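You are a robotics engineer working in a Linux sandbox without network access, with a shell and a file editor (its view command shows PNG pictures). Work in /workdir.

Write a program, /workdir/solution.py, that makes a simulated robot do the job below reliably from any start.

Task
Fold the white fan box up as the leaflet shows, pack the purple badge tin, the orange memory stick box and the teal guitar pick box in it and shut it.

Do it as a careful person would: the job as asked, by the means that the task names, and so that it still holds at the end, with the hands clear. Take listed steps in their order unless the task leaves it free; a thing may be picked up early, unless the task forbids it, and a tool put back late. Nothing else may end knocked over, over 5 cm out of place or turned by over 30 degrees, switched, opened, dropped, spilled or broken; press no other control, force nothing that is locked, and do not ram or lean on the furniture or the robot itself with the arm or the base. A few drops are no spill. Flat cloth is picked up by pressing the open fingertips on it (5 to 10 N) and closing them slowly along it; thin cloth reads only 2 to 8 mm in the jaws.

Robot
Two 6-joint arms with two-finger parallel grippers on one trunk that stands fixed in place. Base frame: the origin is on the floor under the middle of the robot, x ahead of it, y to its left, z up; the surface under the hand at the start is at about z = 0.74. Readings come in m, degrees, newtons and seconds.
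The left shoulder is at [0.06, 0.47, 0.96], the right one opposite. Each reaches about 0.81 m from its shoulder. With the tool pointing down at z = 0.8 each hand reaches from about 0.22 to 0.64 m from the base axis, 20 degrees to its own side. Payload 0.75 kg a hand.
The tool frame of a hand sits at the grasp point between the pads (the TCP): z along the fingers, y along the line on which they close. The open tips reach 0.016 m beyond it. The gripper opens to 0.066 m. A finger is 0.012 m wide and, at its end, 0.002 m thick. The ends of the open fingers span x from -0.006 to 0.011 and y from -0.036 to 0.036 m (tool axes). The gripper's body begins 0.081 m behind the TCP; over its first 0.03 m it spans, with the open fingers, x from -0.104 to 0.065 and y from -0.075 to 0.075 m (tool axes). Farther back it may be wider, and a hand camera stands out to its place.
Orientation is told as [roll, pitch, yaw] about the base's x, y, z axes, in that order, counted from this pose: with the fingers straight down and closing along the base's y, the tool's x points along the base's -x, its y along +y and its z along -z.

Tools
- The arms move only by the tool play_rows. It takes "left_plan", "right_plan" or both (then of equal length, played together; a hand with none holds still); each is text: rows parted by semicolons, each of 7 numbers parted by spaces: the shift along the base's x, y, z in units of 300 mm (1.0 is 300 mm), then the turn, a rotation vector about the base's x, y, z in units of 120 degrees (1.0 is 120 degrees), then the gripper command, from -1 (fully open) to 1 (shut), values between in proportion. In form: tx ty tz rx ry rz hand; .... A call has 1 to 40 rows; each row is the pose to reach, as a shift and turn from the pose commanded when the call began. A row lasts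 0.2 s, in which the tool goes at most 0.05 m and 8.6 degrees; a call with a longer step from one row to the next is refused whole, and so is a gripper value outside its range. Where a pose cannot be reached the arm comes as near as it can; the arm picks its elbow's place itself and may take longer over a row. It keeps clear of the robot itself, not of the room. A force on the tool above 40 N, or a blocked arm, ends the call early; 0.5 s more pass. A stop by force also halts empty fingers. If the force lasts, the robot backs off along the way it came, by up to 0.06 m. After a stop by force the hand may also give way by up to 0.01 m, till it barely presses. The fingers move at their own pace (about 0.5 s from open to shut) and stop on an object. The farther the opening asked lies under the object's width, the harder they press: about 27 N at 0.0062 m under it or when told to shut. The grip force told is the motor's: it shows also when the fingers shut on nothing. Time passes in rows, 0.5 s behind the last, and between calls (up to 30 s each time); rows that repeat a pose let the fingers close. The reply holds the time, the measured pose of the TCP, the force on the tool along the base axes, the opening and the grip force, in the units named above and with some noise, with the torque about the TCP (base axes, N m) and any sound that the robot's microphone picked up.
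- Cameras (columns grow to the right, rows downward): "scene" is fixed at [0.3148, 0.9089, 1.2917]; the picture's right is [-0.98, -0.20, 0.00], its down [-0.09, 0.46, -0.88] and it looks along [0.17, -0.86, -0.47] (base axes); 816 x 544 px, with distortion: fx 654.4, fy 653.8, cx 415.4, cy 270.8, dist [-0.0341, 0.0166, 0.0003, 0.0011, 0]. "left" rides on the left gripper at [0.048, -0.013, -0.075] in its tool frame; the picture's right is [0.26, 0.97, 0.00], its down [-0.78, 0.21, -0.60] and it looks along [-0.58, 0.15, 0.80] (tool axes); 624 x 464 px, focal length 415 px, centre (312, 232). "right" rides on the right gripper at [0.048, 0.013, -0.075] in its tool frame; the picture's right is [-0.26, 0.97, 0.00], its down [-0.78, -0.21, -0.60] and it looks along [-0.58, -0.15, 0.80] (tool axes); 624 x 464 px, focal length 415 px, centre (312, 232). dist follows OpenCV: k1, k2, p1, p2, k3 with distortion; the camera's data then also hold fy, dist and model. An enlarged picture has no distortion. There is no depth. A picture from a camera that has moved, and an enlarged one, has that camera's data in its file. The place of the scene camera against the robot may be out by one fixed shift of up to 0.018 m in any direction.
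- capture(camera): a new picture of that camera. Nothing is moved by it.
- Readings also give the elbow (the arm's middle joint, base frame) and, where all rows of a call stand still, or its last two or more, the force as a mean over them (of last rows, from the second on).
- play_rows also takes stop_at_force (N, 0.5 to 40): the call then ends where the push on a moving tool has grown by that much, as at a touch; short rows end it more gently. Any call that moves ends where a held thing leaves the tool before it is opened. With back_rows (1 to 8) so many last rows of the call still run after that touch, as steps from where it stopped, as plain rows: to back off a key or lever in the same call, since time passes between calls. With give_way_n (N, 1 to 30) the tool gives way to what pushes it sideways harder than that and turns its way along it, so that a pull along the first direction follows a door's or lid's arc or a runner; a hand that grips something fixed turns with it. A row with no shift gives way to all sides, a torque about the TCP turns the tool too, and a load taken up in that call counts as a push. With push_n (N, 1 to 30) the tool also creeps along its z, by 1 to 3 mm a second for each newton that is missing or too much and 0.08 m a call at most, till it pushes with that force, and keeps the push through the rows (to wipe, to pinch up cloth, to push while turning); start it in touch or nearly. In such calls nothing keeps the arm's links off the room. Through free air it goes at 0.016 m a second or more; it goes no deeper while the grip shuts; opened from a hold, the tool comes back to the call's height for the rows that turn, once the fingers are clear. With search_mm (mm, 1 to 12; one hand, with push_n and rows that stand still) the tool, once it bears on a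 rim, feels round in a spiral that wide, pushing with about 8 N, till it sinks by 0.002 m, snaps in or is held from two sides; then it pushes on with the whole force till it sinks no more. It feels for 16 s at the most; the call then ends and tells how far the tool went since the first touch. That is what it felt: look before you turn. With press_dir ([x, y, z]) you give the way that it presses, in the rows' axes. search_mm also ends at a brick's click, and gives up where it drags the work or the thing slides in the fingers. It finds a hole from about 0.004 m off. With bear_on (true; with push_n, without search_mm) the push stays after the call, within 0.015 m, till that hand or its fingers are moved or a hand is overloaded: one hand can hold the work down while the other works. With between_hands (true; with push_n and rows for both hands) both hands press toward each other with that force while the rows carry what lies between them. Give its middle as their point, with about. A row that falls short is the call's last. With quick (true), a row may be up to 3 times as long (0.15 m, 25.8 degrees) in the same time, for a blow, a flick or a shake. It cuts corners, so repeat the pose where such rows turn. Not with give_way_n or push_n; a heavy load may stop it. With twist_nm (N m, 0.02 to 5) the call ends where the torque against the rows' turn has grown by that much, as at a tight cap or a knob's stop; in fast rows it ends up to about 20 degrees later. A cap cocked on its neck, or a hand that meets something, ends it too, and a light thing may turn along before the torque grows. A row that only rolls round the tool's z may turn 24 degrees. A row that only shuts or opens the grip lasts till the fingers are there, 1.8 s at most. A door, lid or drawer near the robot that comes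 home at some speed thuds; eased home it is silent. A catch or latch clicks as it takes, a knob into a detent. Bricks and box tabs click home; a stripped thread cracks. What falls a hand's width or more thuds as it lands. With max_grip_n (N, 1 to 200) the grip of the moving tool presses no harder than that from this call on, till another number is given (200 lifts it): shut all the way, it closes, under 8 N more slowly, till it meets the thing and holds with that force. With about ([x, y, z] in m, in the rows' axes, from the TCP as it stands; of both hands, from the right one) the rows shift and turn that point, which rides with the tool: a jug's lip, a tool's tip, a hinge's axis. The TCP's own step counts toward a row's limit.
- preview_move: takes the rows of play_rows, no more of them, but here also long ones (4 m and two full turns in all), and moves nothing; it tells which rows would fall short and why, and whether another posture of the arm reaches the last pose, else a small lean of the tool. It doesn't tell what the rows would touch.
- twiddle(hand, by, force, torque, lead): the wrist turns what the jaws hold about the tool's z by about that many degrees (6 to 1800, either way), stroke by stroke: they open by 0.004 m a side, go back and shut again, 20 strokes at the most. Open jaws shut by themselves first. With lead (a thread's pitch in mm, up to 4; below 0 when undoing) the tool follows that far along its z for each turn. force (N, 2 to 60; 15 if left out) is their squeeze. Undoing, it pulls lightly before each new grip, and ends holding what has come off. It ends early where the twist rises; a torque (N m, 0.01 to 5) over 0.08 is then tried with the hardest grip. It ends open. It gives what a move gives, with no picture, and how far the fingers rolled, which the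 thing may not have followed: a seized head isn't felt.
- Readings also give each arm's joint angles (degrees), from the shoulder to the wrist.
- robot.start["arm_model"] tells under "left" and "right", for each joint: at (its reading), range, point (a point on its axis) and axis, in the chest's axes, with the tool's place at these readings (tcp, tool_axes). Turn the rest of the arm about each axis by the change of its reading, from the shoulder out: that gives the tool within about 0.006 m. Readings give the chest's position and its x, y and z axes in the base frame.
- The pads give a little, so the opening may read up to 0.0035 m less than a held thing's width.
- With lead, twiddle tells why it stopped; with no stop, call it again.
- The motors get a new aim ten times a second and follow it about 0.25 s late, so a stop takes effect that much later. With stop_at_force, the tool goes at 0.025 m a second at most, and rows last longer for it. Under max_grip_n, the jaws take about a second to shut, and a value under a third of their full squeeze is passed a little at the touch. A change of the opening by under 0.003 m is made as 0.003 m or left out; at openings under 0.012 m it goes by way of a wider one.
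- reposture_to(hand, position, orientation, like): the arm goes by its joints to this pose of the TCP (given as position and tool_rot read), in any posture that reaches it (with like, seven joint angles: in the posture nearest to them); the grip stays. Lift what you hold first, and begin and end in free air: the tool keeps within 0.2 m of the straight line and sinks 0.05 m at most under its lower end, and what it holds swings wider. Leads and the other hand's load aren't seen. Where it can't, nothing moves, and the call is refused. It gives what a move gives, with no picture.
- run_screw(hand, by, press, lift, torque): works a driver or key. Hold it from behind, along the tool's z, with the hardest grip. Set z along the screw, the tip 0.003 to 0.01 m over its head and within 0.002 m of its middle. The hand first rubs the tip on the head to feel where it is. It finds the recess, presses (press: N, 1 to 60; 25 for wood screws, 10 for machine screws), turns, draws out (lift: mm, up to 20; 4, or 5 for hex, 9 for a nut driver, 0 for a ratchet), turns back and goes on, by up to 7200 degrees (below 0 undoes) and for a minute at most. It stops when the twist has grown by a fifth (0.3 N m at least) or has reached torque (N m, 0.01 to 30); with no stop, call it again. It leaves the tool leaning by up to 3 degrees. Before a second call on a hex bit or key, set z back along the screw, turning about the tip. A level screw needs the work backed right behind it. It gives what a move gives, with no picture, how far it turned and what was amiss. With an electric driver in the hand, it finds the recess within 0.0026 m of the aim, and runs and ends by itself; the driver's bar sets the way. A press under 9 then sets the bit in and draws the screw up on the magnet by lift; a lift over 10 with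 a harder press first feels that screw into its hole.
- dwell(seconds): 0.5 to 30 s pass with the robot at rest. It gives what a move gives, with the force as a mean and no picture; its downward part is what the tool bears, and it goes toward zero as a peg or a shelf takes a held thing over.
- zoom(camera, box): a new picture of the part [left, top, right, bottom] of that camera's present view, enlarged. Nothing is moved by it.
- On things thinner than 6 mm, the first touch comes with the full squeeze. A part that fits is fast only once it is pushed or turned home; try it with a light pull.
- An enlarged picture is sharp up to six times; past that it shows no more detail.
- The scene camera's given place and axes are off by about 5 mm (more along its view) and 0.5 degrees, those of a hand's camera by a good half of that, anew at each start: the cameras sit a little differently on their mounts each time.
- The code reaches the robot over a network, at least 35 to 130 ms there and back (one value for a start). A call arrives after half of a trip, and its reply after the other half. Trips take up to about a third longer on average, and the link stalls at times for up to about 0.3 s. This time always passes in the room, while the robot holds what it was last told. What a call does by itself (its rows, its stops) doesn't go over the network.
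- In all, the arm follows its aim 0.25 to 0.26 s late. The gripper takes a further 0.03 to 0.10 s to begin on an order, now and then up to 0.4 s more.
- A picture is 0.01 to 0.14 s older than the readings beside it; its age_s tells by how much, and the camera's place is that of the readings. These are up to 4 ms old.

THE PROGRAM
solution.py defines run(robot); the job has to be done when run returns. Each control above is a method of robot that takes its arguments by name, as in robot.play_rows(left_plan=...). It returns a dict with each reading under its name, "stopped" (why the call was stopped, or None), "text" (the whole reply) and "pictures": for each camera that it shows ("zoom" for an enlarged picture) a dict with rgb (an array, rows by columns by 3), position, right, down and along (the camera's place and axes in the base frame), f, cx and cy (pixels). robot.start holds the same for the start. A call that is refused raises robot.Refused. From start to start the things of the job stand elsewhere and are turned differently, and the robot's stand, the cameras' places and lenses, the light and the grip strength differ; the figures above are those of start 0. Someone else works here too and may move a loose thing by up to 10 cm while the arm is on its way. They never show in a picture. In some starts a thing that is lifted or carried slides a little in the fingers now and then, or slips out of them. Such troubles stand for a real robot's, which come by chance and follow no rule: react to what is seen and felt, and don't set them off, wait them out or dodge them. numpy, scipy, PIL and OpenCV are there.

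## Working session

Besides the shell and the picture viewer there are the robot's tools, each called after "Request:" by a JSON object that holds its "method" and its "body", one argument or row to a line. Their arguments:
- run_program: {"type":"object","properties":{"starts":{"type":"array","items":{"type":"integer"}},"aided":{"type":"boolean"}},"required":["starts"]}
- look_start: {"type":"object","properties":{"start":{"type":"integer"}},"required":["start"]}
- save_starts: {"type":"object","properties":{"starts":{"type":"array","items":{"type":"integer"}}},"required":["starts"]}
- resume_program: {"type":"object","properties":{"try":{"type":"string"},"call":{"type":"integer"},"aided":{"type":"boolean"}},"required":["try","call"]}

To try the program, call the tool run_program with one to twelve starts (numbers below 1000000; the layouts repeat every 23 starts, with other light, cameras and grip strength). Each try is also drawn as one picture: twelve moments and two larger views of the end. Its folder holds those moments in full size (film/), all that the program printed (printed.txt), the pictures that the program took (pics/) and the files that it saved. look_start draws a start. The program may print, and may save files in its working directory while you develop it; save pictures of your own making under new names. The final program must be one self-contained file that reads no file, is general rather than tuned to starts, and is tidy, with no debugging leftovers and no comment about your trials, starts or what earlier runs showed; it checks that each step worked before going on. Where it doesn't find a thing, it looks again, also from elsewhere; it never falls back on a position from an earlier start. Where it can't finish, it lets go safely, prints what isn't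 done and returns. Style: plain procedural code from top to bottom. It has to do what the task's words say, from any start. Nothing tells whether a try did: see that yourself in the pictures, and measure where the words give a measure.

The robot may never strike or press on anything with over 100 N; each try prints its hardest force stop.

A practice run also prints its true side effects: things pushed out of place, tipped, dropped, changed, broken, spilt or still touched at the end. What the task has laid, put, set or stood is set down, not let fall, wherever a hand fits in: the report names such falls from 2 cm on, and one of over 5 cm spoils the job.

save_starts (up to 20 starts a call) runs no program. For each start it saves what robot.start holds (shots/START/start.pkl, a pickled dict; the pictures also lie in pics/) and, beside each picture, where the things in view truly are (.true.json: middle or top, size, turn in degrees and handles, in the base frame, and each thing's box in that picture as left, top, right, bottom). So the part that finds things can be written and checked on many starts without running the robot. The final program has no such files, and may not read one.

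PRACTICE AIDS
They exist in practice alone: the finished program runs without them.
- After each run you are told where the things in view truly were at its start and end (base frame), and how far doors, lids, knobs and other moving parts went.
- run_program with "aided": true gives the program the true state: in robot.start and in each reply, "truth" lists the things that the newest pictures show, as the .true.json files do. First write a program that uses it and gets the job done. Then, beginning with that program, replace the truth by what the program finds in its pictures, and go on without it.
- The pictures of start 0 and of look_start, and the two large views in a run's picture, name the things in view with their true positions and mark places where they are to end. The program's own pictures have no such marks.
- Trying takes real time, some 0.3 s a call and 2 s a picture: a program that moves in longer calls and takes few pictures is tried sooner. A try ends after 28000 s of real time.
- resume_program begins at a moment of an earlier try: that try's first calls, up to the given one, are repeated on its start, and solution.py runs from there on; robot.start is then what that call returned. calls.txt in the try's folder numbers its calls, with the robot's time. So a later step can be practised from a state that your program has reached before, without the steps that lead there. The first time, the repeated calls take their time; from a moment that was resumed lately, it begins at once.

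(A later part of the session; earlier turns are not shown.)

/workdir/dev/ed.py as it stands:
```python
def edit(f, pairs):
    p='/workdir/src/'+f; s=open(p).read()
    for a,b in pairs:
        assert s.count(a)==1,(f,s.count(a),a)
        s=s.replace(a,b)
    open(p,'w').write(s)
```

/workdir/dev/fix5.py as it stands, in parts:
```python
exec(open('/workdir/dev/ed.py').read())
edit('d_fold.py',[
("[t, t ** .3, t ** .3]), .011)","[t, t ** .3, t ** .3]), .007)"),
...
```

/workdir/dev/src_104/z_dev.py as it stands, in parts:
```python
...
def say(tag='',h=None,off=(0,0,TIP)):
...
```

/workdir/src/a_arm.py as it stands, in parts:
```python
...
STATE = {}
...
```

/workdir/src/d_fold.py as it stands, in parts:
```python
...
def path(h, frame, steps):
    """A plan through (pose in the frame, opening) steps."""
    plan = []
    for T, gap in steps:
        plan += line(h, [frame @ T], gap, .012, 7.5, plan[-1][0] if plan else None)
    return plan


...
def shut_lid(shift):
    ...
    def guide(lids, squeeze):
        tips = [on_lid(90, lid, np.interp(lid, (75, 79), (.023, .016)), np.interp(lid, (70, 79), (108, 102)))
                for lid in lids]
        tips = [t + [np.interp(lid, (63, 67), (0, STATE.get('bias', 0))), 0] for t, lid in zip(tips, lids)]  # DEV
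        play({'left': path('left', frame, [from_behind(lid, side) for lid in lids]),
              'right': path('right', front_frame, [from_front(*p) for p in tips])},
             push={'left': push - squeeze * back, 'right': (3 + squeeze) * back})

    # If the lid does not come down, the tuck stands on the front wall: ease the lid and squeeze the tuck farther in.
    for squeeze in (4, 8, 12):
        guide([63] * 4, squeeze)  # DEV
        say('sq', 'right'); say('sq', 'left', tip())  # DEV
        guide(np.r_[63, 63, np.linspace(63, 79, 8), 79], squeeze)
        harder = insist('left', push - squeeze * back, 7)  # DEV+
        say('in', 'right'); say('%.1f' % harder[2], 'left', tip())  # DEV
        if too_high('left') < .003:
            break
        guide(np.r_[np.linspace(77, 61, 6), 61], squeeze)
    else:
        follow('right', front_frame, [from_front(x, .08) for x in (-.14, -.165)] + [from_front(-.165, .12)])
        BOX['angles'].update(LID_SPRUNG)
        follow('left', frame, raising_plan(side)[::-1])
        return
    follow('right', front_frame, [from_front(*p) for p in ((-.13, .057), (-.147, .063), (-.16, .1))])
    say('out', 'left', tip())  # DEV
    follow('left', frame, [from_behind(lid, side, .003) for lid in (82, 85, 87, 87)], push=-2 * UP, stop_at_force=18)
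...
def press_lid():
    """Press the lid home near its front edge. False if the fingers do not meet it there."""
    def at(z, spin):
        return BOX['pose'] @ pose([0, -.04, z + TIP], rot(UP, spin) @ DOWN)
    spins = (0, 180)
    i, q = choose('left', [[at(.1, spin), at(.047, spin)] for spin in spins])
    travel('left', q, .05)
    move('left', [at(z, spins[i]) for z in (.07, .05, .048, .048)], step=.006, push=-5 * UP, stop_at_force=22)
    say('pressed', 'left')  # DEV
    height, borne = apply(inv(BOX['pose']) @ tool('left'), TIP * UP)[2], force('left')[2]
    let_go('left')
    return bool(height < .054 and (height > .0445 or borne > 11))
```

```bash
cd /workdir && python3 - <<'E'
import sys; sys.path.insert(0,'dev')
from ed import edit
edit('d_fold.py',[("(height > .0445 or borne > 11)","(height > .0435 or borne > 10)"),
("""        tips = [t + [np.interp(lid, (63, 67), (0, STATE.get('bias', 0))), 0] for t, lid in zip(tips, lids)]  # DEV
""",""),
("""        guide([63] * 4, squeeze)  # DEV
        say('sq', 'right'); say('sq', 'left', tip())  # DEV
        guide(np.r_[63, 63, np.linspace(63, 79, 8), 79], squeeze)
""","""        guide([63] * 4, squeeze)
        guide(np.r_[63, np.linspace(63, 79, 8), 79], squeeze)
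"""),
("guide(np.r_[np.linspace(77, 61, 6), 61], squeeze)","guide(np.linspace(77, 61, 7), squeeze)"),
])
E
python3 dev/build.py dev/m1.py; cat src/e_goods.py | head -240
```

```text
# ---------------------------------------------------------------- the goods
# A good's frame: origin in the middle of its underside, x along its length.

GOODS = {'badge tin': (.05, .05, .018), 'memory stick box': (.07, .032, .017), 'pick box': (.052, .038, .017)}
BOARD = .009
# Each good's place u, v in the box, the fingers' heading there (0: closing along v) and the grasps' turns that suit it
SLOTS = {'badge tin': (-.027, -.012, 90, range(0, 360, 30)), 'memory stick box': (0, .039, 0, (0, 180)),
         'pick box': (.032, -.012, 90, (0, 180))}


def solid(name):
    """Corner points of a good."""
    length, width, height = GOODS[name]
    if length == width:
        return np.array([(width / 2 * cos(a), width / 2 * sin(a), z) for a in range(0, 360, 10) for z in (0, height)])
    return corners((-length / 2, length / 2), (-width / 2, width / 2), (0, height))


def colours(view, vivid=1.0):
    """Masks of what has the colour of each good, at least this vividly, and of the board and the table."""
    r, g, b = np.log(cv2.GaussianBlur(view['rgb'].astype(np.float32), (0, 0), 1) + 12).transpose(2, 0, 1)
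    red, blue = r - g, b - g
    return {'badge tin': (blue > .27 * vivid) & (blue > red + .05 * vivid),
            'memory stick box': (red > np.clip(-.5 * blue, .55 * vivid, .55)) & (blue < -.2 * vivid) & (r > 4.3),
            'pick box': (red < -.38 * vivid) & (np.abs(blue) < .17),
            'board': (red > .1) & (blue < -.05),
            'table': (red > -.42) & (red + blue < -.12) & (red < .05) & (blue > -.45)}


def on_plane(view, px, z):
    C = view_pose(view)
    rays = pixel_rays(view, C, np.asarray(px, float))
    return C[:3, 3] + rays * ((z - C[2, 3]) / np.minimum(rays[:, 2], -.05))[:, None]


def fit_outline(view, name, px, z):
    """Pose of a good, resting at height z, whose outline matches the hull of these pixels; and the misfit in mm.
    Its sides may be too dark to show their colour."""
    C = view_pose(view)
    ways = np.array([(cos(a), sin(a)) for a in range(0, 360, 10)])
    extreme = px[(px @ ways.T).argmax(0)]
    blocked = cv2.dilate(np.pad(view['hidden'][1:-1, 1:-1], 1, constant_values=1), square(7))
    whole = blocked[extreme[:, 1], extreme[:, 0]] == 0
    middle = on_plane(view, [extreme.mean(0)], z + .012)[0]
    per_mm = view['f'] / project(view, C, middle[None])[1][0] / 1000

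    def at(x):
        return pose([middle[0] + x[0] / 1000, middle[1] + x[1] / 1000, z], rot(UP, x[2]))

    def misfit(x):
        model = project(view, C, apply(at(x), solid(name)))[0] @ ways.T
        seen, top, sides = (extreme * ways).sum(1) + .5, model[1::2].max(0), model.max(0)
        return np.r_[(np.maximum(seen - sides, 0) + whole * np.minimum(seen - top, 0)) / per_mm, x[:2] * .02]
    fits = [least_squares(misfit, [0, 0, yaw], loss='soft_l1', max_nfev=25) for yaw in (1, 46, 91, 136)]
    best = min(fits, key=lambda r: r.cost)
    return at(best.x), np.sqrt((best.fun ** 2).sum() / whole.sum()) if whole.mean() > .4 else np.inf


def candidates(view, name, vivid):
    """For the largest patches of a good's colour: the good's pose if it is that patch, and the misfit."""
    masks = colours(view, vivid)
    mask = cv2.morphologyEx((masks[name] & (view['hidden'] == 0)).astype(np.uint8), cv2.MORPH_OPEN, square(2))
    reach = int(.012 * view['f'] / (view_pose(view)[2, 3] - TABLE - .02))
    _, labels, stats, _ = cv2.connectedComponentsWithStats(cv2.dilate(mask, square(reach)))
    for label in 1 + np.argsort(-stats[1:, cv2.CC_STAT_AREA])[:4]:
        px = np.argwhere((labels == label) & (mask > 0))[:, ::-1]
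        x, y, _ = on_plane(view, [px.mean(0)], TABLE + .02)[0]
        if len(px) < 150 or not (.2 < x < .8 and abs(y) < .7):
            continue
        hull = cv2.fillConvexPoly(np.zeros_like(mask), cv2.convexHull(px.astype(np.int32)), 1)
        around = (cv2.dilate(hull, square(2 * reach)) > hull) & (view['hidden'] == 0)
        on_board = masks['board'][around].sum() > .5 * around.sum()
        yield fit_outline(view, name, px, TABLE + (THICK if on_card([x, y, TABLE]) else BOARD * on_board))


def locate(view, name, near, within=.03):
    """The pose of a good in this picture, or None. Bright light pales its colour, so paler patches are tried too,
    but these have to fit its outline more closely and to lie near the place given."""
    best, least = None, 4
    for vivid, doubt in ((1, 1), (.8, 1.6), (.62, 2)):
        for T, misfit in candidates(view, name, vivid):
            print('m%.1f' % misfit, end=' ')  # DEV
            if misfit * doubt < least and (vivid == 1 or np.linalg.norm(T[:2, 3] - near) < within):
                best, least = T, misfit * doubt
            if least < 1.5:
                return best
    return best


def on_card(point):
    u, v, _ = apply(inv(BOX['pose']), point)
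    return abs(u) < .085 and -.06 < v < .27


def find_good(name, last=None):
    """Look for a good where it was last seen, then over the rest of the table."""
    spots = [(.42, -.13), (.4, .1), (.42, -.28), (.37, .33), (.55, -.1), (.55, .15), (.33, -.1)]
    looks = ([] if last is None else [(last[:2, 3], .25, .04)]) + [(spot, .34, 0) for spot in spots]
    for aside, wider in ((0, 0), (70, .13)):
        for spot, distance, within in looks:
            h = 'left' if spot[1] > .05 else 'right'
            make_way(h)
            T = locate(overview(h, np.r_[spot, TABLE + .01], distance, aside), name, spot, within + wider)
            if T is not None:
                good_error(name, T)  # DEV
                return T
    raise Stuck('the %s was not found' % name)


def make_way(h):
    """Park the other hand, if it is near the middle."""
    other = HANDS[h == 'left']
    if abs(aim(other)[1, 3]) < .33 or aim(other)[2, 3] < .95:
        park(other)


def grasp(turn, tilt, sway=0):
    """Tool pose in a good's frame; at turn 0 the fingers close across its width."""
    R = rot(UP, turn) @ rot([1, 0, 0], sway) @ rot([0, 1, 0], tilt) @ DOWN
    return pose([0, 0, .0055 + .004 * abs(sin(tilt)) + .01 * abs(sin(sway))] - R @ [.0025, 0, TIP], R)


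def easiest(h, options):
    """Of a dict of tool poses, the joint room and key of the one that the arm takes most easily."""
    rated = [(min(joint_room(h, q), joint_room(h, ik(h, lifted(T, .07), q)), 15), np.abs(q - ARM[h]['q']).max(), key)
             for key, T in options.items() for q in postures(h, T) if q[4] > 0]
    return max(rated, default=(-99, 0, None), key=lambda r: r[0] - r[1] / 60)[::2]


def plan_packing(name, T):
    """The left hand's grasp of a good and the tool pose, in the box frame, in which it sets it down; or None."""
    u, v, closing, turns = SLOTS[name]
    room, turn = easiest('left', {turn: T @ grasp(turn, 0) for turn in turns})
    slots = {spin: pose([u, v, THICK]) @ grasp(spin, 0) for spin in (closing, closing + 180)}
    _, spin = easiest('left', {spin: BOX['pose'] @ S for spin, S in slots.items()})
    return (grasp(turn, 0), slots[spin]) if room > 3 else None


def free_spot():
    """A bare spot of the table that both hands reach."""
    make_way('left')
    view = overview('left', np.array([.34, .09, TABLE]), .33)
    bare = np.pad(colours(view)['table'] & (view['hidden'] == 0), 1)
    disc = np.array([(r * cos(a), r * sin(a), 0) for r in (.012, .028, .046) for a in range(0, 360, 12)])
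    spots = [np.array([x, y, TABLE]) for x in np.arange(.3, .41, .02) for y in np.arange(0, .2, .015)]
    for spot in sorted(spots, key=lambda p: np.linalg.norm(p - shoulder('right'))):
        px, _ = project(view, view_pose(view), spot + disc)
        px = np.clip(px + 1.5, 0, np.array(bare.shape[::-1]) - 1).astype(int)
        if np.hypot(*(spot - shoulder('left'))[:2]) < .53 and bare[px[:, 1], px[:, 0]].mean() > .97:
            return spot
    raise Stuck('there is no bare spot between the hands')


def plan_relay(name, T, spot):
    """The hand and grasp that take a good from where it lies, and the tool pose in which they set it on this spot."""
    length, width, _ = GOODS[name]
    turns = range(0, 360, 30 if length == width else 90 if length < .055 else 180)
    for sway, steepest in ((0, 25), (0, 33), (8, 33), (15, 33), (15, 41)):
        rated = []
        for h in HANDS:
            for tilt in (t for t in (0, 15, -15, 25, -25, 33, -33, 41, -41) if abs(t) <= steepest):
                goals = {spin: pose(spot) @ grasp(spin, tilt) for spin in range(0, 360, 20)}
                here, turn = easiest(h, {(turn, s): T @ grasp(turn, tilt, s) for turn in turns for s in {sway, -sway}})
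                there, spin = easiest(h, goals)
                if min(here, there) > 2:
                    rated.append((min(here, there) - abs(tilt), h, grasp(turn[0], tilt, turn[1]), goals[spin]))
        if rated:
            return max(rated, key=lambda r: r[0])[1:]
    raise Stuck('the %s is out of reach' % name)


def take(h, name, T, G):
    """Look at a good again from close by and pick it up with this grasp. False if the hand is empty."""
    make_way(h)
    travel(h, choose(h, [[T @ G @ pose([0, 0, -.06]), T @ G]])[1], OPEN, .06)
    seen = locate(look(h), name, T[:2, 3])
    for aside in (.035, -.035):
        if seen is None:
            with suppress(Stuck):
                move(h, [T @ G @ pose([.02, aside, -.12])])
                seen = locate(look(h), name, T[:2, 3])
    if seen is None or apart(seen, T)[0] > .03:
        return False
    good_error(name, seen)  # DEV
    length, width, _ = GOODS[name]
    turn = (heading((inv(T) @ seen)[:, 0]) + 90) % 180 - 90
    if abs(turn) > 25 and length != width:
        return False
    T = pose(seen[:3, 3], T[:3, :3] @ rot(UP, turn * (length != width)))
    across_it = length if abs(G[0, 1]) > .7 else width
    move(h, [T @ G @ pose([0, 0, -back]) for back in (.05, .035, .018, 0)], min(across_it + .022, OPEN), step=.012)
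    settle(h, .0015)
    move(h, [T @ G] * 7, 0, max_grip_n=10)
    say('took %s' % name, h)  # DEV
    if abs(opening(h) + .001 - across_it) > .006 or STATE['reply'][h + '_grip_force'] < 3:
        release(h)
        return False
    ARM[h].update(load=[apply(inv(G), solid(name) * [1.15, 1.15, 1])], taken=T @ G)
    move(h, [lifted(T @ G, .02), lifted(T @ G, .06)], step=.015)
    return True


def release(h):
    move(h, [aim(h)] * 3, min(opening(h) + .009, OPEN))
    move(h, [aim(h) @ pose([0, 0, -.025]), lifted(aim(h), .07)], step=.015)
    ARM[h]['load'] = []


def go_over(h, T):
    travel(h, choose(h, [[lifted(T, .06), T]])[1], clear=.06)


def set_down(h, T):
    """Lower what the hand holds, if it is still there, until the tool is at this pose, and let go."""
    if opening(h) > .02:
        move(h, [lifted(T, .02), lifted(T, .005)], step=.012)
        settle(h, .0015)
        move(h, [T] * 3, push=-1.5 * UP)
        say('set', h)  # DEV
    release(h)


def put_back(h):
    go_over(h, ARM[h]['taken'])
    set_down(h, ARM[h]['taken'])


def is_packed(name, T):
    u, v, _ = apply(inv(BOX['pose']) @ T, solid(name)).T
    return np.abs(u).max() < .068 and v.min() > -.047 and v.max() < .063
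```

Request:
{"method": "run_program", "body": {
  "starts": [42,43,44,45,46,47,48,49,50,51,52,53],
  "aided": false
}}

```text
start 42: the program ran to its end; ended at 1356 s after 771 calls; force stops 4, the hardest at 47 N; side effects: none; picture: runs/109_start42/film.png
truly, at the start (base frame, m): white fan box middle [0.355, 0.094, 0.741], turned -80.0 degrees; purple badge tin middle [0.318, -0.175, 0.758], turned -101.0 degrees; white fan box inside top [0.357, 0.094, 0.743], turned -80.0 degrees; orange memory stick box middle [0.382, -0.223, 0.757], turned -120.0 degrees; teal guitar pick box middle [0.46, -0.239, 0.757], turned -104.0 degrees; white fan box front wall middle [0.265, 0.078, 0.741], turned to -0.0 degrees (shut 90.0, open 0.0); white fan box left side middle [0.337, 0.201, 0.741], turned to 0.0 degrees (shut 90.0, open 0.0); white fan box back wall middle [0.446, 0.109, 0.741], turned to -0.0 degrees (shut 90.0, open 0.0); brown goods board middle [0.386, -0.214, 0.744], turned -113.0 degrees; white fan box wall top middle [0.239, 0.074, 0.741], turned to -0.0 degrees (shut 90.0, open 0.0); white fan box right side middle [0.373, -0.014, 0.741], turned to 0.0 degrees (shut 90.0, open 0.0); white fan box left front ear middle [0.244, 0.185, 0.741], turned to -0.0 degrees (shut 90.0, open 0.0); white fan box inner wall middle [0.214, 0.07, 0.741], turned to -0.0 degrees (shut 90.0, open 0.0); white fan box left back ear middle [0.427, 0.216, 0.741], turned to 0.0 degrees (shut 90.0, open 0.0); white fan box right front ear middle [0.28, -0.03, 0.741], turned to -0.0 degrees (shut 90.0, open 0.0); white fan box right back ear middle [0.463, 0.001, 0.741], turned to 0.0 degrees (shut 90.0, open 0.0)
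truly, at the end (base frame, m): white fan box middle [0.372, 0.139, 0.741], turned -15.0 degrees; purple badge tin middle [0.34, 0.14, 0.752], turned -146.0 degrees; white fan box inside top [0.372, 0.141, 0.743], turned -15.0 degrees; orange memory stick box middle [0.381, 0.18, 0.751], turned -17.0 degrees; teal guitar pick box middle [0.396, 0.122, 0.751], turned -108.0 degrees; white fan box lid flap middle [0.385, 0.186, 0.899], turned to 83.4 degrees (shut 90.0, open 0.0); white fan box left lid wing middle [0.309, 0.223, 0.838], turned to 87.7 degrees (shut 90.0, open 0.0); white fan box lid middle [0.393, 0.218, 0.839], turned to 51.4 degrees (shut 90.0, open 0.0); white fan box left back ear middle [0.33, 0.22, 0.764], turned to 86.7 degrees (shut 90.0, open 0.0); white fan box right lid wing middle [0.468, 0.18, 0.838], turned to 89.6 degrees (shut 90.0, open 0.0); white fan box back wall middle [0.394, 0.219, 0.759], turned to 52.2 degrees (shut 90.0, open 0.0); white fan box left side middle [0.288, 0.162, 0.764], turned to 89.6 degrees (shut 90.0, open 0.0); white fan box right back ear middle [0.449, 0.188, 0.764], turned to 86.1 degrees (shut 90.0, open 0.0); white fan box wall top middle [0.354, 0.075, 0.787], turned to 82.8 degrees (shut 90.0, open 0.0); white fan box inner wall middle [0.355, 0.079, 0.765], turned to 96.2 degrees (shut 90.0, open 0.0); white fan box right side middle [0.456, 0.116, 0.764], turned to 88.9 degrees (shut 90.0, open 0.0)
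truly, parts that move: white fan box front wall turns from 90 (shut) to 0 (open) degrees: -0 at the start, -0.1 to 91.1 on the way, 89.4 at the end; white fan box left side turns from 90 (shut) to 0 (open) degrees: 0 at the start, 0 to 147.4 on the way, 89.6 at the end; white fan box back wall turns from 90 (shut) to 0 (open) degrees: -0 at the start, -0.7 to 90.6 on the way, 52.2 at the end; white fan box wall top turns from 90 (shut) to 0 (open) degrees: -0 at the start, -0 to 85.2 on the way, 82.8 at the end; white fan box right side turns from 90 (shut) to 0 (open) degrees: 0 at the start, 0 to 148 on the way, 88.9 at the end; white fan box left front ear turns from 90 (shut) to 0 (open) degrees: -0 at the start, -22.4 to 156.9 on the way, 89.6 at the end; white fan box inner wall turns from 90 (shut) to 0 (open) degrees: -0 at the start, -0 to 120.1 on the way, 96.2 at the end; white fan box left back ear turns from 90 (shut) to 0 (open) degrees: 0 at the start, -22.6 to 157.2 on the way, 86.7 at the end
Stopped: the lid is not shut. Not done: shut.

start 43: the program ran to its end; ended at 1314 s after 771 calls; force stops 3, the hardest at 50 N; side effects: none; picture: runs/109_start43/film.png
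truly, at the start (base frame, m): white fan box middle [0.386, 0.081, 0.741], turned 6.0 degrees; purple badge tin middle [0.352, -0.321, 0.758], turned 16.0 degrees; white fan box inside top [0.386, 0.082, 0.743], turned 6.0 degrees; orange memory stick box middle [0.367, -0.242, 0.757], turned -3.0 degrees; teal guitar pick box middle [0.347, -0.165, 0.757], turned 13.0 degrees; white fan box front wall middle [0.396, -0.011, 0.741], turned to -0.0 degrees (shut 90.0, open 0.0); white fan box wall top middle [0.399, -0.036, 0.741], turned to -0.0 degrees (shut 90.0, open 0.0); white fan box left front ear middle [0.288, -0.025, 0.741], turned to -0.0 degrees (shut 90.0, open 0.0); white fan box inner wall middle [0.402, -0.062, 0.741], turned to 0.0 degrees (shut 90.0, open 0.0); white fan box left side middle [0.277, 0.068, 0.741], turned to 0.0 degrees (shut 90.0, open 0.0); brown goods board middle [0.357, -0.243, 0.744], turned 4.0 degrees; white fan box right front ear middle [0.505, -0.001, 0.741], turned to -0.0 degrees (shut 90.0, open 0.0); white fan box back wall middle [0.375, 0.172, 0.741], turned to -0.0 degrees (shut 90.0, open 0.0); white fan box right side middle [0.494, 0.093, 0.741], turned to 0.0 degrees (shut 90.0, open 0.0); white fan box left back ear middle [0.267, 0.159, 0.741], turned to 0.0 degrees (shut 90.0, open 0.0); white fan box right back ear middle [0.484, 0.184, 0.741], turned to 0.0 degrees (shut 90.0, open 0.0)
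truly, at the end (base frame, m): white fan box middle [0.38, 0.181, 0.741], turned -19.0 degrees; white fan box inside top [0.38, 0.183, 0.743], turned -19.0 degrees; white fan box left back ear middle [0.343, 0.264, 0.764], turned to 89.4 degrees (shut 90.0, open 0.0); white fan box left lid wing middle [0.305, 0.212, 0.768], turned to 94.8 degrees (shut 90.0, open 0.0); white fan box left side middle [0.298, 0.209, 0.764], turned to 89.7 degrees (shut 90.0, open 0.0); white fan box back wall middle [0.402, 0.248, 0.764], turned to 87.3 degrees (shut 90.0, open 0.0); white fan box lid middle [0.382, 0.188, 0.785], turned to 94.1 degrees (shut 90.0, open 0.0); white fan box wall top middle [0.358, 0.119, 0.787], turned to 82.2 degrees (shut 90.0, open 0.0); white fan box lid flap middle [0.361, 0.127, 0.765], turned to 85.5 degrees (shut 90.0, open 0.0); white fan box inner wall middle [0.36, 0.123, 0.765], turned to 96.8 degrees (shut 90.0, open 0.0); white fan box front wall middle [0.357, 0.116, 0.764], turned to 89.4 degrees (shut 90.0, open 0.0); white fan box right lid wing middle [0.458, 0.16, 0.768], turned to 92.6 degrees (shut 90.0, open 0.0); white fan box right side middle [0.462, 0.154, 0.764], turned to 89.7 degrees (shut 90.0, open 0.0); brown goods board middle [0.357, -0.243, 0.744], turned 4.0 degrees
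truly, parts that move: white fan box front wall turns from 90 (shut) to 0 (open) degrees: -0 at the start, -0.1 to 91.5 on the way, 89.4 at the end; white fan box wall top turns from 90 (shut) to 0 (open) degrees: -0 at the start, -0 to 85.2 on the way, 82.2 at the end; white fan box left front ear turns from 90 (shut) to 0 (open) degrees: -0 at the start, -26.3 to 152.3 on the way, 89.6 at the end; white fan box inner wall turns from 90 (shut) to 0 (open) degrees: 0 at the start, 0 to 121.8 on the way, 96.8 at the end; white fan box left side turns from 90 (shut) to 0 (open) degrees: 0 at the start, 0 to 148.7 on the way, 89.7 at the end; white fan box right front ear turns from 90 (shut) to 0 (open) degrees: -0 at the start, -28.7 to 155.9 on the way, 89.6 at the end; white fan box back wall turns from 90 (shut) to 0 (open) degrees: -0 at the start, -0.5 to 90.6 on the way, 87.3 at the end; white fan box right side turns from 90 (shut) to 0 (open) degrees: 0 at the start, 0 to 149.6 on the way, 89.7 at the end
Stopped: the lid is not shut. Not done: shut.

start 44: the program ran to its end; ended at 400 s after 235 calls; force stops 1, the hardest at 40 N; side effects: none; picture: runs/109_start44/film.png
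truly, at the start (base frame, m): white fan box middle [0.343, 0.154, 0.741], turned -34.0 degrees; purple badge tin middle [0.622, -0.128, 0.758], turned 74.0 degrees; white fan box inside top [0.344, 0.155, 0.743], turned -34.0 degrees; orange memory stick box middle [0.562, -0.074, 0.757], turned 55.0 degrees; teal guitar pick box middle [0.486, -0.051, 0.757], turned 71.0 degrees; white fan box back wall middle [0.394, 0.23, 0.741], turned to -0.0 degrees (shut 90.0, open 0.0); white fan box left back ear middle [0.303, 0.29, 0.741], turned to 0.0 degrees (shut 90.0, open 0.0); white fan box left side middle [0.252, 0.214, 0.741], turned to 0.0 degrees (shut 90.0, open 0.0); white fan box right back ear middle [0.484, 0.17, 0.741], turned to 0.0 degrees (shut 90.0, open 0.0); white fan box right side middle [0.434, 0.094, 0.741], turned to 0.0 degrees (shut 90.0, open 0.0); white fan box lid middle [0.442, 0.303, 0.741], turned to -0.0 degrees (shut 90.0, open 0.0); white fan box front wall middle [0.292, 0.078, 0.741], turned to -0.0 degrees (shut 90.0, open 0.0); white fan box left lid wing middle [0.361, 0.36, 0.741], turned to 0.0 degrees (shut 90.0, open 0.0); white fan box wall top middle [0.278, 0.056, 0.741], turned to -0.0 degrees (shut 90.0, open 0.0); white fan box right lid wing middle [0.526, 0.25, 0.741], turned to 0.0 degrees (shut 90.0, open 0.0); white fan box left front ear middle [0.2, 0.136, 0.741], turned to -0.0 degrees (shut 90.0, open 0.0)
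truly, at the end (base frame, m): white fan box middle [0.363, 0.304, 0.742], turned 155.0 degrees; purple badge tin middle [0.622, -0.128, 0.758], turned 74.0 degrees; white fan box inside top [0.362, 0.302, 0.743], turned 155.0 degrees; orange memory stick box middle [0.562, -0.074, 0.757], turned 55.0 degrees; teal guitar pick box middle [0.486, -0.051, 0.757], turned 71.0 degrees; white fan box right side middle [0.283, 0.342, 0.764], turned to 84.9 degrees (shut 90.0, open 0.0); white fan box right front ear middle [0.319, 0.429, 0.764], turned to -9.4 degrees (shut 90.0, open 0.0); white fan box right back ear middle [0.24, 0.261, 0.763], turned to -9.6 degrees (shut 90.0, open 0.0); white fan box front wall middle [0.402, 0.387, 0.742], turned to 0.1 degrees (shut 90.0, open 0.0); white fan box left side middle [0.443, 0.266, 0.764], turned to 85.7 degrees (shut 90.0, open 0.0); white fan box wall top middle [0.413, 0.41, 0.742], turned to 0.0 degrees (shut 90.0, open 0.0); white fan box back wall middle [0.324, 0.221, 0.742], turned to -0.0 degrees (shut 90.0, open 0.0); white fan box inner wall middle [0.424, 0.433, 0.742], turned to -0.0 degrees (shut 90.0, open 0.0); white fan box left front ear middle [0.487, 0.349, 0.764], turned to -9.8 degrees (shut 90.0, open 0.0); white fan box left back ear middle [0.408, 0.182, 0.764], turned to -10.0 degrees (shut 90.0, open 0.0); white fan box right lid wing middle [0.196, 0.182, 0.742], turned to 0.1 degrees (shut 90.0, open 0.0)
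truly, parts that move: white fan box back wall turns from 90 (shut) to 0 (open) degrees: -0 at the start, -0 to 0.1 on the way, -0 at the end; white fan box left back ear turns from 90 (shut) to 0 (open) degrees: 0 at the start, -29.8 to 0.1 on the way, -10 at the end; white fan box left side turns from 90 (shut) to 0 (open) degrees: 0 at the start, 0 to 149.8 on the way, 85.7 at the end; white fan box right back ear turns from 90 (shut) to 0 (open) degrees: 0 at the start, -26.8 to 0.1 on the way, -9.6 at the end; white fan box right side turns from 90 (shut) to 0 (open) degrees: 0 at the start, 0 to 148.6 on the way, 84.9 at the end; white fan box lid turns from 90 (shut) to 0 (open) degrees: -0 at the start, -0 to 0.1 on the way, 0.1 at the end; white fan box front wall turns from 90 (shut) to 0 (open) degrees: -0 at the start, -0 to 0.1 on the way, 0.1 at the end; white fan box left lid wing turns from 90 (shut) to 0 (open) degrees: 0 at the start, 0 to 0 on the way, 0 at the end
Stopped: the right arm does not reach. Not done: fold ears, crease front, fold front, pack goods, fold wings, fold tuck, shut.

start 45: the program ran to its end; ended at 1325 s after 748 calls; force stops 3, the hardest at 40 N; side effects: none; picture: runs/109_start45/film.png
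truly, at the start (base frame, m): white fan box middle [0.347, 0.109, 0.741], turned -84.0 degrees; purple badge tin middle [0.35, -0.123, 0.758], turned -177.0 degrees; white fan box inside top [0.348, 0.109, 0.743], turned -84.0 degrees; orange memory stick box middle [0.319, -0.197, 0.757], turned 164.0 degrees; teal guitar pick box middle [0.322, -0.277, 0.757], turned -180.0 degrees; white fan box right side middle [0.359, 0.001, 0.741], turned to 0.0 degrees (shut 90.0, open 0.0); white fan box front wall middle [0.255, 0.099, 0.741], turned to -0.0 degrees (shut 90.0, open 0.0); white fan box back wall middle [0.438, 0.119, 0.741], turned to -0.0 degrees (shut 90.0, open 0.0); white fan box right front ear middle [0.265, -0.01, 0.741], turned to -0.0 degrees (shut 90.0, open 0.0); white fan box wall top middle [0.23, 0.096, 0.741], turned to -0.0 degrees (shut 90.0, open 0.0); white fan box right back ear middle [0.449, 0.011, 0.741], turned to 0.0 degrees (shut 90.0, open 0.0); white fan box inner wall middle [0.204, 0.093, 0.741], turned to -0.0 degrees (shut 90.0, open 0.0); white fan box left side middle [0.334, 0.218, 0.741], turned to 0.0 degrees (shut 90.0, open 0.0); brown goods board middle [0.329, -0.199, 0.744], turned 171.0 degrees; white fan box left front ear middle [0.241, 0.207, 0.741], turned to -0.0 degrees (shut 90.0, open 0.0); white fan box left back ear middle [0.425, 0.228, 0.741], turned to 0.0 degrees (shut 90.0, open 0.0)
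truly, at the end (base frame, m): white fan box middle [0.347, 0.134, 0.741], turned -17.0 degrees; purple badge tin middle [0.319, 0.135, 0.752], turned -156.0 degrees; white fan box inside top [0.348, 0.136, 0.743], turned -17.0 degrees; orange memory stick box middle [0.361, 0.177, 0.751], turned -18.0 degrees; teal guitar pick box middle [0.374, 0.116, 0.751], turned -108.0 degrees; white fan box lid flap middle [0.361, 0.18, 0.899], turned to 81.1 degrees (shut 90.0, open 0.0); white fan box left lid wing middle [0.288, 0.22, 0.837], turned to 89.5 degrees (shut 90.0, open 0.0); white fan box lid middle [0.371, 0.213, 0.839], turned to 53.1 degrees (shut 90.0, open 0.0); white fan box right lid wing middle [0.444, 0.172, 0.837], turned to 91.4 degrees (shut 90.0, open 0.0); white fan box left back ear middle [0.308, 0.217, 0.764], turned to 86.1 degrees (shut 90.0, open 0.0); white fan box back wall middle [0.372, 0.214, 0.759], turned to 51.1 degrees (shut 90.0, open 0.0); white fan box left side middle [0.264, 0.16, 0.764], turned to 89.0 degrees (shut 90.0, open 0.0); white fan box right back ear middle [0.426, 0.181, 0.764], turned to 86.1 degrees (shut 90.0, open 0.0); white fan box wall top middle [0.328, 0.071, 0.787], turned to 81.9 degrees (shut 90.0, open 0.0); white fan box left front ear middle [0.272, 0.089, 0.764], turned to 89.6 degrees (shut 90.0, open 0.0); white fan box right side middle [0.43, 0.109, 0.764], turned to 89.0 degrees (shut 90.0, open 0.0)
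truly, parts that move: white fan box right side turns from 90 (shut) to 0 (open) degrees: 0 at the start, 0 to 149.7 on the way, 89 at the end; white fan box front wall turns from 90 (shut) to 0 (open) degrees: -0 at the start, -0.1 to 90.7 on the way, 89.4 at the end; white fan box back wall turns from 90 (shut) to 0 (open) degrees: -0 at the start, -0.9 to 90.6 on the way, 51.1 at the end; white fan box right front ear turns from 90 (shut) to 0 (open) degrees: -0 at the start, -29.1 to 158.6 on the way, 89.6 at the end; white fan box wall top turns from 90 (shut) to 0 (open) degrees: -0 at the start, -0 to 85 on the way, 81.9 at the end; white fan box right back ear turns from 90 (shut) to 0 (open) degrees: 0 at the start, -29.3 to 155 on the way, 86.1 at the end; white fan box inner wall turns from 90 (shut) to 0 (open) degrees: -0 at the start, -0 to 122.6 on the way, 97.1 at the end; white fan box left side turns from 90 (shut) to 0 (open) degrees: 0 at the start, 0 to 148.3 on the way, 89 at the end
Stopped: the lid is not shut. Not done: shut.

start 46: the program ran to its end; ended at 1238 s after 697 calls; force stops 2, the hardest at 40 N; side effects: none; picture: runs/109_start46/film.png
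truly, at the start (base frame, m): white fan box middle [0.459, 0.238, 0.741], turned -75.0 degrees; purple badge tin middle [0.434, -0.022, 0.758], turned -180.0 degrees; white fan box inside top [0.46, 0.238, 0.743], turned -75.0 degrees; orange memory stick box middle [0.399, -0.094, 0.757], turned 161.0 degrees; teal guitar pick box middle [0.397, -0.174, 0.757], turned 177.0 degrees; brown goods board middle [0.408, -0.096, 0.744], turned 168.0 degrees; white fan box front wall middle [0.37, 0.214, 0.741], turned to -0.0 degrees (shut 90.0, open 0.0); white fan box wall top middle [0.345, 0.208, 0.741], turned to -0.0 degrees (shut 90.0, open 0.0); white fan box inner wall middle [0.32, 0.201, 0.741], turned to 0.0 degrees (shut 90.0, open 0.0); white fan box right front ear middle [0.395, 0.108, 0.741], turned to -0.0 degrees (shut 90.0, open 0.0); white fan box left front ear middle [0.34, 0.319, 0.741], turned to -0.0 degrees (shut 90.0, open 0.0); white fan box right side middle [0.486, 0.132, 0.741], turned to 0.0 degrees (shut 90.0, open 0.0); white fan box left side middle [0.431, 0.343, 0.741], turned to 0.0 degrees (shut 90.0, open 0.0); white fan box back wall middle [0.547, 0.261, 0.741], turned to -0.0 degrees (shut 90.0, open 0.0); white fan box right back ear middle [0.574, 0.156, 0.741], turned to 0.0 degrees (shut 90.0, open 0.0); white fan box left back ear middle [0.519, 0.366, 0.741], turned to 0.0 degrees (shut 90.0, open 0.0)
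truly, at the end (base frame, m): white fan box middle [0.36, 0.158, 0.741], turned -17.0 degrees; white fan box left back ear middle [0.321, 0.24, 0.764], turned to 89.3 degrees (shut 90.0, open 0.0); white fan box back wall middle [0.381, 0.226, 0.764], turned to 87.2 degrees (shut 90.0, open 0.0); white fan box left lid wing middle [0.284, 0.186, 0.77], turned to 93.6 degrees (shut 90.0, open 0.0); white fan box lid middle [0.362, 0.165, 0.787], turned to 92.3 degrees (shut 90.0, open 0.0); white fan box left side middle [0.277, 0.184, 0.764], turned to 89.1 degrees (shut 90.0, open 0.0); white fan box wall top middle [0.341, 0.095, 0.787], turned to 83.2 degrees (shut 90.0, open 0.0); white fan box left front ear middle [0.285, 0.113, 0.764], turned to 89.6 degrees (shut 90.0, open 0.0); white fan box lid flap middle [0.343, 0.103, 0.77], turned to 87.2 degrees (shut 90.0, open 0.0); white fan box right lid wing middle [0.438, 0.139, 0.77], turned to 95.1 degrees (shut 90.0, open 0.0); white fan box inner wall middle [0.342, 0.099, 0.765], turned to 95.8 degrees (shut 90.0, open 0.0); white fan box right side middle [0.443, 0.133, 0.764], turned to 89.1 degrees (shut 90.0, open 0.0); white fan box front wall middle [0.34, 0.092, 0.764], turned to 89.4 degrees (shut 90.0, open 0.0)
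truly, parts that move: white fan box front wall turns from 90 (shut) to 0 (open) degrees: -0 at the start, -0.1 to 91.1 on the way, 89.4 at the end; white fan box wall top turns from 90 (shut) to 0 (open) degrees: -0 at the start, -0 to 85.3 on the way, 83.2 at the end; white fan box inner wall turns from 90 (shut) to 0 (open) degrees: 0 at the start, 0 to 120.8 on the way, 95.8 at the end; white fan box right front ear turns from 90 (shut) to 0 (open) degrees: -0 at the start, -25.8 to 159.6 on the way, 89.6 at the end; white fan box left front ear turns from 90 (shut) to 0 (open) degrees: -0 at the start, -27.2 to 155.4 on the way, 89.6 at the end; white fan box right side turns from 90 (shut) to 0 (open) degrees: 0 at the start, 0 to 148.6 on the way, 89.1 at the end; white fan box left side turns from 90 (shut) to 0 (open) degrees: 0 at the start, 0 to 148.8 on the way, 89.1 at the end; white fan box back wall turns from 90 (shut) to 0 (open) degrees: -0 at the start, -1.2 to 90.6 on the way, 87.2 at the end
The box is folded, packed and shut.

start 47: the program ran to its end; ended at 1238 s after 721 calls; force stops 2, the hardest at 43 N; side effects: none; picture: runs/109_start47/film.png
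truly, at the start (base frame, m): white fan box middle [0.438, 0.235, 0.741], turned -79.0 degrees; purple badge tin middle [0.374, -0.086, 0.758], turned -118.0 degrees; white fan box inside top [0.439, 0.235, 0.743], turned -79.0 degrees; orange memory stick box middle [0.422, -0.151, 0.757], turned -137.0 degrees; teal guitar pick box middle [0.491, -0.189, 0.757], turned -121.0 degrees; brown goods board middle [0.428, -0.143, 0.744], turned -130.0 degrees; white fan box right front ear middle [0.365, 0.11, 0.741], turned to -0.0 degrees (shut 90.0, open 0.0); white fan box wall top middle [0.322, 0.213, 0.741], turned to -0.0 degrees (shut 90.0, open 0.0); white fan box inner wall middle [0.297, 0.208, 0.741], turned to 0.0 degrees (shut 90.0, open 0.0); white fan box front wall middle [0.347, 0.218, 0.741], turned to -0.0 degrees (shut 90.0, open 0.0); white fan box right side middle [0.458, 0.128, 0.741], turned to 0.0 degrees (shut 90.0, open 0.0); white fan box left front ear middle [0.325, 0.325, 0.741], turned to -0.0 degrees (shut 90.0, open 0.0); yellow kids t-shirt middle [0.683, -0.236, 0.772], its own corners (two of the hem, then the upper outer ends) [[0.604, -0.24, 0.741], [0.676, -0.232, 0.741], [0.732, -0.334, 0.741], [0.628, -0.159, 0.741]], the middle of its top edge [0.767, -0.258, 0.745], 20% lying open; white fan box left side middle [0.417, 0.342, 0.741], turned to 0.0 degrees (shut 90.0, open 0.0); white fan box right back ear middle [0.548, 0.145, 0.741], turned to 0.0 degrees (shut 90.0, open 0.0); white fan box back wall middle [0.528, 0.252, 0.741], turned to -0.0 degrees (shut 90.0, open 0.0)
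truly, at the end (base frame, m): white fan box middle [0.361, 0.135, 0.741], turned -18.0 degrees; white fan box left back ear middle [0.323, 0.217, 0.764], turned to 89.3 degrees (shut 90.0, open 0.0); white fan box back wall middle [0.383, 0.201, 0.764], turned to 87.2 degrees (shut 90.0, open 0.0); white fan box left lid wing middle [0.284, 0.165, 0.77], turned to 87.5 degrees (shut 90.0, open 0.0); white fan box lid middle [0.363, 0.141, 0.787], turned to 92.3 degrees (shut 90.0, open 0.0); white fan box left side middle [0.278, 0.162, 0.764], turned to 89.1 degrees (shut 90.0, open 0.0); white fan box wall top middle [0.34, 0.072, 0.787], turned to 82.1 degrees (shut 90.0, open 0.0); white fan box lid flap middle [0.343, 0.08, 0.769], turned to 87.2 degrees (shut 90.0, open 0.0); white fan box right lid wing middle [0.439, 0.113, 0.77], turned to 91.7 degrees (shut 90.0, open 0.0); white fan box inner wall middle [0.341, 0.075, 0.765], turned to 96.9 degrees (shut 90.0, open 0.0); white fan box right side middle [0.443, 0.107, 0.764], turned to 89.1 degrees (shut 90.0, open 0.0); white fan box front wall middle [0.339, 0.069, 0.764], turned to 89.4 degrees (shut 90.0, open 0.0)
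truly, parts that move: white fan box right front ear turns from 90 (shut) to 0 (open) degrees: -0 at the start, -28.4 to 158 on the way, 89.6 at the end; white fan box wall top turns from 90 (shut) to 0 (open) degrees: -0 at the start, -0 to 84.9 on the way, 82.1 at the end; white fan box inner wall turns from 90 (shut) to 0 (open) degrees: 0 at the start, 0 to 121.5 on the way, 96.9 at the end; white fan box front wall turns from 90 (shut) to 0 (open) degrees: -0 at the start, -0.1 to 91.2 on the way, 89.4 at the end; white fan box right side turns from 90 (shut) to 0 (open) degrees: 0 at the start, 0 to 149.6 on the way, 89.1 at the end; white fan box left front ear turns from 90 (shut) to 0 (open) degrees: -0 at the start, -25.2 to 155 on the way, 89.6 at the end; white fan box left side turns from 90 (shut) to 0 (open) degrees: 0 at the start, 0 to 148.3 on the way, 89.1 at the end; white fan box right back ear turns from 90 (shut) to 0 (open) degrees: 0 at the start, -28.5 to 154.5 on the way, 89.3 at the end
The box is folded, packed and shut.

start 48: the program ran to its end; ended at 1246 s after 744 calls; force stops 4, the hardest at 50 N; side effects: none; picture: runs/109_start48/film.png
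truly, at the start (base frame, m): white fan box middle [0.523, 0.173, 0.741], turned 3.0 degrees; purple badge tin middle [0.491, -0.126, 0.758], turned 162.0 degrees; white fan box inside top [0.523, 0.175, 0.743], turned 3.0 degrees; orange memory stick box middle [0.435, -0.183, 0.757], turned 143.0 degrees; teal guitar pick box middle [0.409, -0.258, 0.757], turned 159.0 degrees; white fan box left side middle [0.414, 0.168, 0.741], turned to 0.0 degrees (shut 90.0, open 0.0); white fan box left front ear middle [0.42, 0.074, 0.741], turned to -0.0 degrees (shut 90.0, open 0.0); brown goods board middle [0.443, -0.188, 0.744], turned 150.0 degrees; white fan box left back ear middle [0.41, 0.259, 0.741], turned to 0.0 degrees (shut 90.0, open 0.0); white fan box front wall middle [0.528, 0.082, 0.741], turned to -0.0 degrees (shut 90.0, open 0.0); white fan box wall top middle [0.53, 0.056, 0.741], turned to -0.0 degrees (shut 90.0, open 0.0); white fan box inner wall middle [0.531, 0.031, 0.741], turned to 0.0 degrees (shut 90.0, open 0.0); white fan box back wall middle [0.518, 0.265, 0.741], turned to -0.0 degrees (shut 90.0, open 0.0); white fan box left lid wing middle [0.415, 0.349, 0.741], turned to 0.0 degrees (shut 90.0, open 0.0); white fan box lid middle [0.514, 0.351, 0.741], turned to 0.0 degrees (shut 90.0, open 0.0); white fan box right side middle [0.632, 0.179, 0.741], turned to 0.0 degrees (shut 90.0, open 0.0)
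truly, at the end (base frame, m): white fan box middle [0.385, 0.181, 0.741], turned -20.0 degrees; white fan box inside top [0.386, 0.182, 0.743], turned -20.0 degrees; white fan box left back ear middle [0.35, 0.264, 0.764], turned to 89.4 degrees (shut 90.0, open 0.0); white fan box left lid wing middle [0.31, 0.212, 0.77], turned to 91.9 degrees (shut 90.0, open 0.0); white fan box left side middle [0.304, 0.21, 0.764], turned to 89.1 degrees (shut 90.0, open 0.0); white fan box lid middle [0.388, 0.188, 0.787], turned to 92.5 degrees (shut 90.0, open 0.0); white fan box back wall middle [0.409, 0.247, 0.764], turned to 87.2 degrees (shut 90.0, open 0.0); white fan box right back ear middle [0.465, 0.222, 0.764], turned to 89.4 degrees (shut 90.0, open 0.0); white fan box wall top middle [0.363, 0.119, 0.787], turned to 80.8 degrees (shut 90.0, open 0.0); white fan box lid flap middle [0.366, 0.127, 0.769], turned to 86.9 degrees (shut 90.0, open 0.0); white fan box inner wall middle [0.364, 0.122, 0.765], turned to 98.2 degrees (shut 90.0, open 0.0); white fan box front wall middle [0.362, 0.116, 0.764], turned to 89.4 degrees (shut 90.0, open 0.0); white fan box right lid wing middle [0.463, 0.158, 0.77], turned to 92.4 degrees (shut 90.0, open 0.0); white fan box right side middle [0.467, 0.152, 0.764], turned to 89.1 degrees (shut 90.0, open 0.0)
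truly, parts that move: white fan box left side turns from 90 (shut) to 0 (open) degrees: 0 at the start, 0 to 147.6 on the way, 89.1 at the end; white fan box left front ear turns from 90 (shut) to 0 (open) degrees: -0 at the start, -25.9 to 153.9 on the way, 89.6 at the end; white fan box left back ear turns from 90 (shut) to 0 (open) degrees: 0 at the start, -26.1 to 155.2 on the way, 89.4 at the end; white fan box front wall turns from 90 (shut) to 0 (open) degrees: -0 at the start, -0.1 to 91.5 on the way, 89.4 at the end; white fan box wall top turns from 90 (shut) to 0 (open) degrees: -0 at the start, -0 to 83.8 on the way, 80.8 at the end; white fan box inner wall turns from 90 (shut) to 0 (open) degrees: 0 at the start, 0 to 120.2 on the way, 98.2 at the end; white fan box back wall turns from 90 (shut) to 0 (open) degrees: -0 at the start, -1.6 to 90.6 on the way, 87.2 at the end; white fan box left lid wing turns from 90 (shut) to 0 (open) degrees: 0 at the start, 0 to 164.3 on the way, 91.9 at the end
The box is folded, packed and shut.

start 49: the program ran to its end; ended at 1175 s after 704 calls; force stops 2, the hardest at 53 N; side effects: none; picture: runs/109_start49/film.png
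truly, at the start (base frame, m): white fan box middle [0.421, 0.29, 0.741], turned -91.0 degrees; purple badge tin middle [0.438, -0.018, 0.758], turned -167.0 degrees; white fan box inside top [0.422, 0.29, 0.743], turned -91.0 degrees; orange memory stick box middle [0.42, -0.096, 0.757], turned 174.0 degrees; teal guitar pick box middle [0.437, -0.174, 0.757], turned -170.0 degrees; white fan box right front ear middle [0.324, 0.182, 0.741], turned to -0.0 degrees (shut 90.0, open 0.0); white fan box right side middle [0.419, 0.18, 0.741], turned to 0.0 degrees (shut 90.0, open 0.0); white fan box front wall middle [0.329, 0.291, 0.741], turned to -0.0 degrees (shut 90.0, open 0.0); brown goods board middle [0.43, -0.096, 0.744], turned -179.0 degrees; white fan box wall top middle [0.303, 0.292, 0.741], turned to -0.0 degrees (shut 90.0, open 0.0); white fan box inner wall middle [0.277, 0.292, 0.741], turned to 0.0 degrees (shut 90.0, open 0.0); white fan box right back ear middle [0.51, 0.179, 0.741], turned to 0.0 degrees (shut 90.0, open 0.0); white fan box back wall middle [0.512, 0.288, 0.741], turned to -0.0 degrees (shut 90.0, open 0.0); white fan box left front ear middle [0.328, 0.4, 0.741], turned to -0.0 degrees (shut 90.0, open 0.0); white fan box left side middle [0.423, 0.399, 0.741], turned to 0.0 degrees (shut 90.0, open 0.0); white fan box right lid wing middle [0.6, 0.187, 0.741], turned to 0.0 degrees (shut 90.0, open 0.0)
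truly, at the end (base frame, m): white fan box middle [0.38, 0.175, 0.741], turned -19.0 degrees; white fan box inside top [0.38, 0.177, 0.743], turned -19.0 degrees; white fan box left back ear middle [0.343, 0.258, 0.764], turned to 89.4 degrees (shut 90.0, open 0.0); white fan box left lid wing middle [0.304, 0.206, 0.77], turned to 91.8 degrees (shut 90.0, open 0.0); white fan box left side middle [0.298, 0.204, 0.764], turned to 89.1 degrees (shut 90.0, open 0.0); white fan box back wall middle [0.403, 0.242, 0.764], turned to 87.2 degrees (shut 90.0, open 0.0); white fan box lid middle [0.382, 0.182, 0.787], turned to 92.6 degrees (shut 90.0, open 0.0); white fan box wall top middle [0.358, 0.113, 0.787], turned to 82.2 degrees (shut 90.0, open 0.0); white fan box lid flap middle [0.361, 0.121, 0.769], turned to 86.9 degrees (shut 90.0, open 0.0); white fan box inner wall middle [0.36, 0.117, 0.765], turned to 96.8 degrees (shut 90.0, open 0.0); white fan box right lid wing middle [0.458, 0.153, 0.77], turned to 92.0 degrees (shut 90.0, open 0.0); white fan box front wall middle [0.357, 0.11, 0.764], turned to 89.4 degrees (shut 90.0, open 0.0); white fan box right side middle [0.462, 0.147, 0.764], turned to 89.1 degrees (shut 90.0, open 0.0)
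truly, parts that move: white fan box right front ear turns from 90 (shut) to 0 (open) degrees: -0 at the start, -26.6 to 157.6 on the way, 89.6 at the end; white fan box right side turns from 90 (shut) to 0 (open) degrees: 0 at the start, 0 to 148.7 on the way, 89.1 at the end; white fan box front wall turns from 90 (shut) to 0 (open) degrees: -0 at the start, -0.1 to 91.4 on the way, 89.4 at the end; white fan box wall top turns from 90 (shut) to 0 (open) degrees: -0 at the start, -0 to 84.4 on the way, 82.2 at the end; white fan box inner wall turns from 90 (shut) to 0 (open) degrees: 0 at the start, -0.1 to 121.2 on the way, 96.8 at the end; white fan box right back ear turns from 90 (shut) to 0 (open) degrees: 0 at the start, -26.8 to 155.8 on the way, 89.4 at the end; white fan box back wall turns from 90 (shut) to 0 (open) degrees: -0 at the start, -0.6 to 90.6 on the way, 87.2 at the end; white fan box left front ear turns from 90 (shut) to 0 (open) degrees: -0 at the start, -26.5 to 154.4 on the way, 89.6 at the end
The box is folded, packed and shut.

start 50: the program ran to its end; ended at 1204 s after 715 calls; force stops 5, the hardest at 40 N; side effects: none; picture: runs/109_start50/film.png
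truly, at the start (base frame, m): white fan box middle [0.446, 0.179, 0.741], turned -59.0 degrees; purple badge tin middle [0.446, -0.276, 0.758], turned 47.0 degrees; white fan box inside top [0.447, 0.18, 0.743], turned -59.0 degrees; orange memory stick box middle [0.418, -0.201, 0.757], turned 28.0 degrees; teal guitar pick box middle [0.36, -0.146, 0.757], turned 44.0 degrees; brown goods board middle [0.41, -0.207, 0.744], turned 35.0 degrees; white fan box inner wall middle [0.323, 0.106, 0.741], turned to 0.0 degrees (shut 90.0, open 0.0); white fan box wall top middle [0.344, 0.119, 0.741], turned to -0.0 degrees (shut 90.0, open 0.0); white fan box front wall middle [0.367, 0.132, 0.741], turned to -0.0 degrees (shut 90.0, open 0.0); white fan box right front ear middle [0.42, 0.037, 0.741], turned to -0.0 degrees (shut 90.0, open 0.0); white fan box left front ear middle [0.309, 0.225, 0.741], turned to -0.0 degrees (shut 90.0, open 0.0); white fan box right side middle [0.501, 0.085, 0.741], turned to 0.0 degrees (shut 90.0, open 0.0); white fan box left side middle [0.39, 0.273, 0.741], turned to 0.0 degrees (shut 90.0, open 0.0); white fan box back wall middle [0.525, 0.226, 0.741], turned to -0.0 degrees (shut 90.0, open 0.0); white fan box right back ear middle [0.58, 0.132, 0.741], turned to 0.0 degrees (shut 90.0, open 0.0); white fan box left back ear middle [0.469, 0.319, 0.741], turned to 0.0 degrees (shut 90.0, open 0.0)
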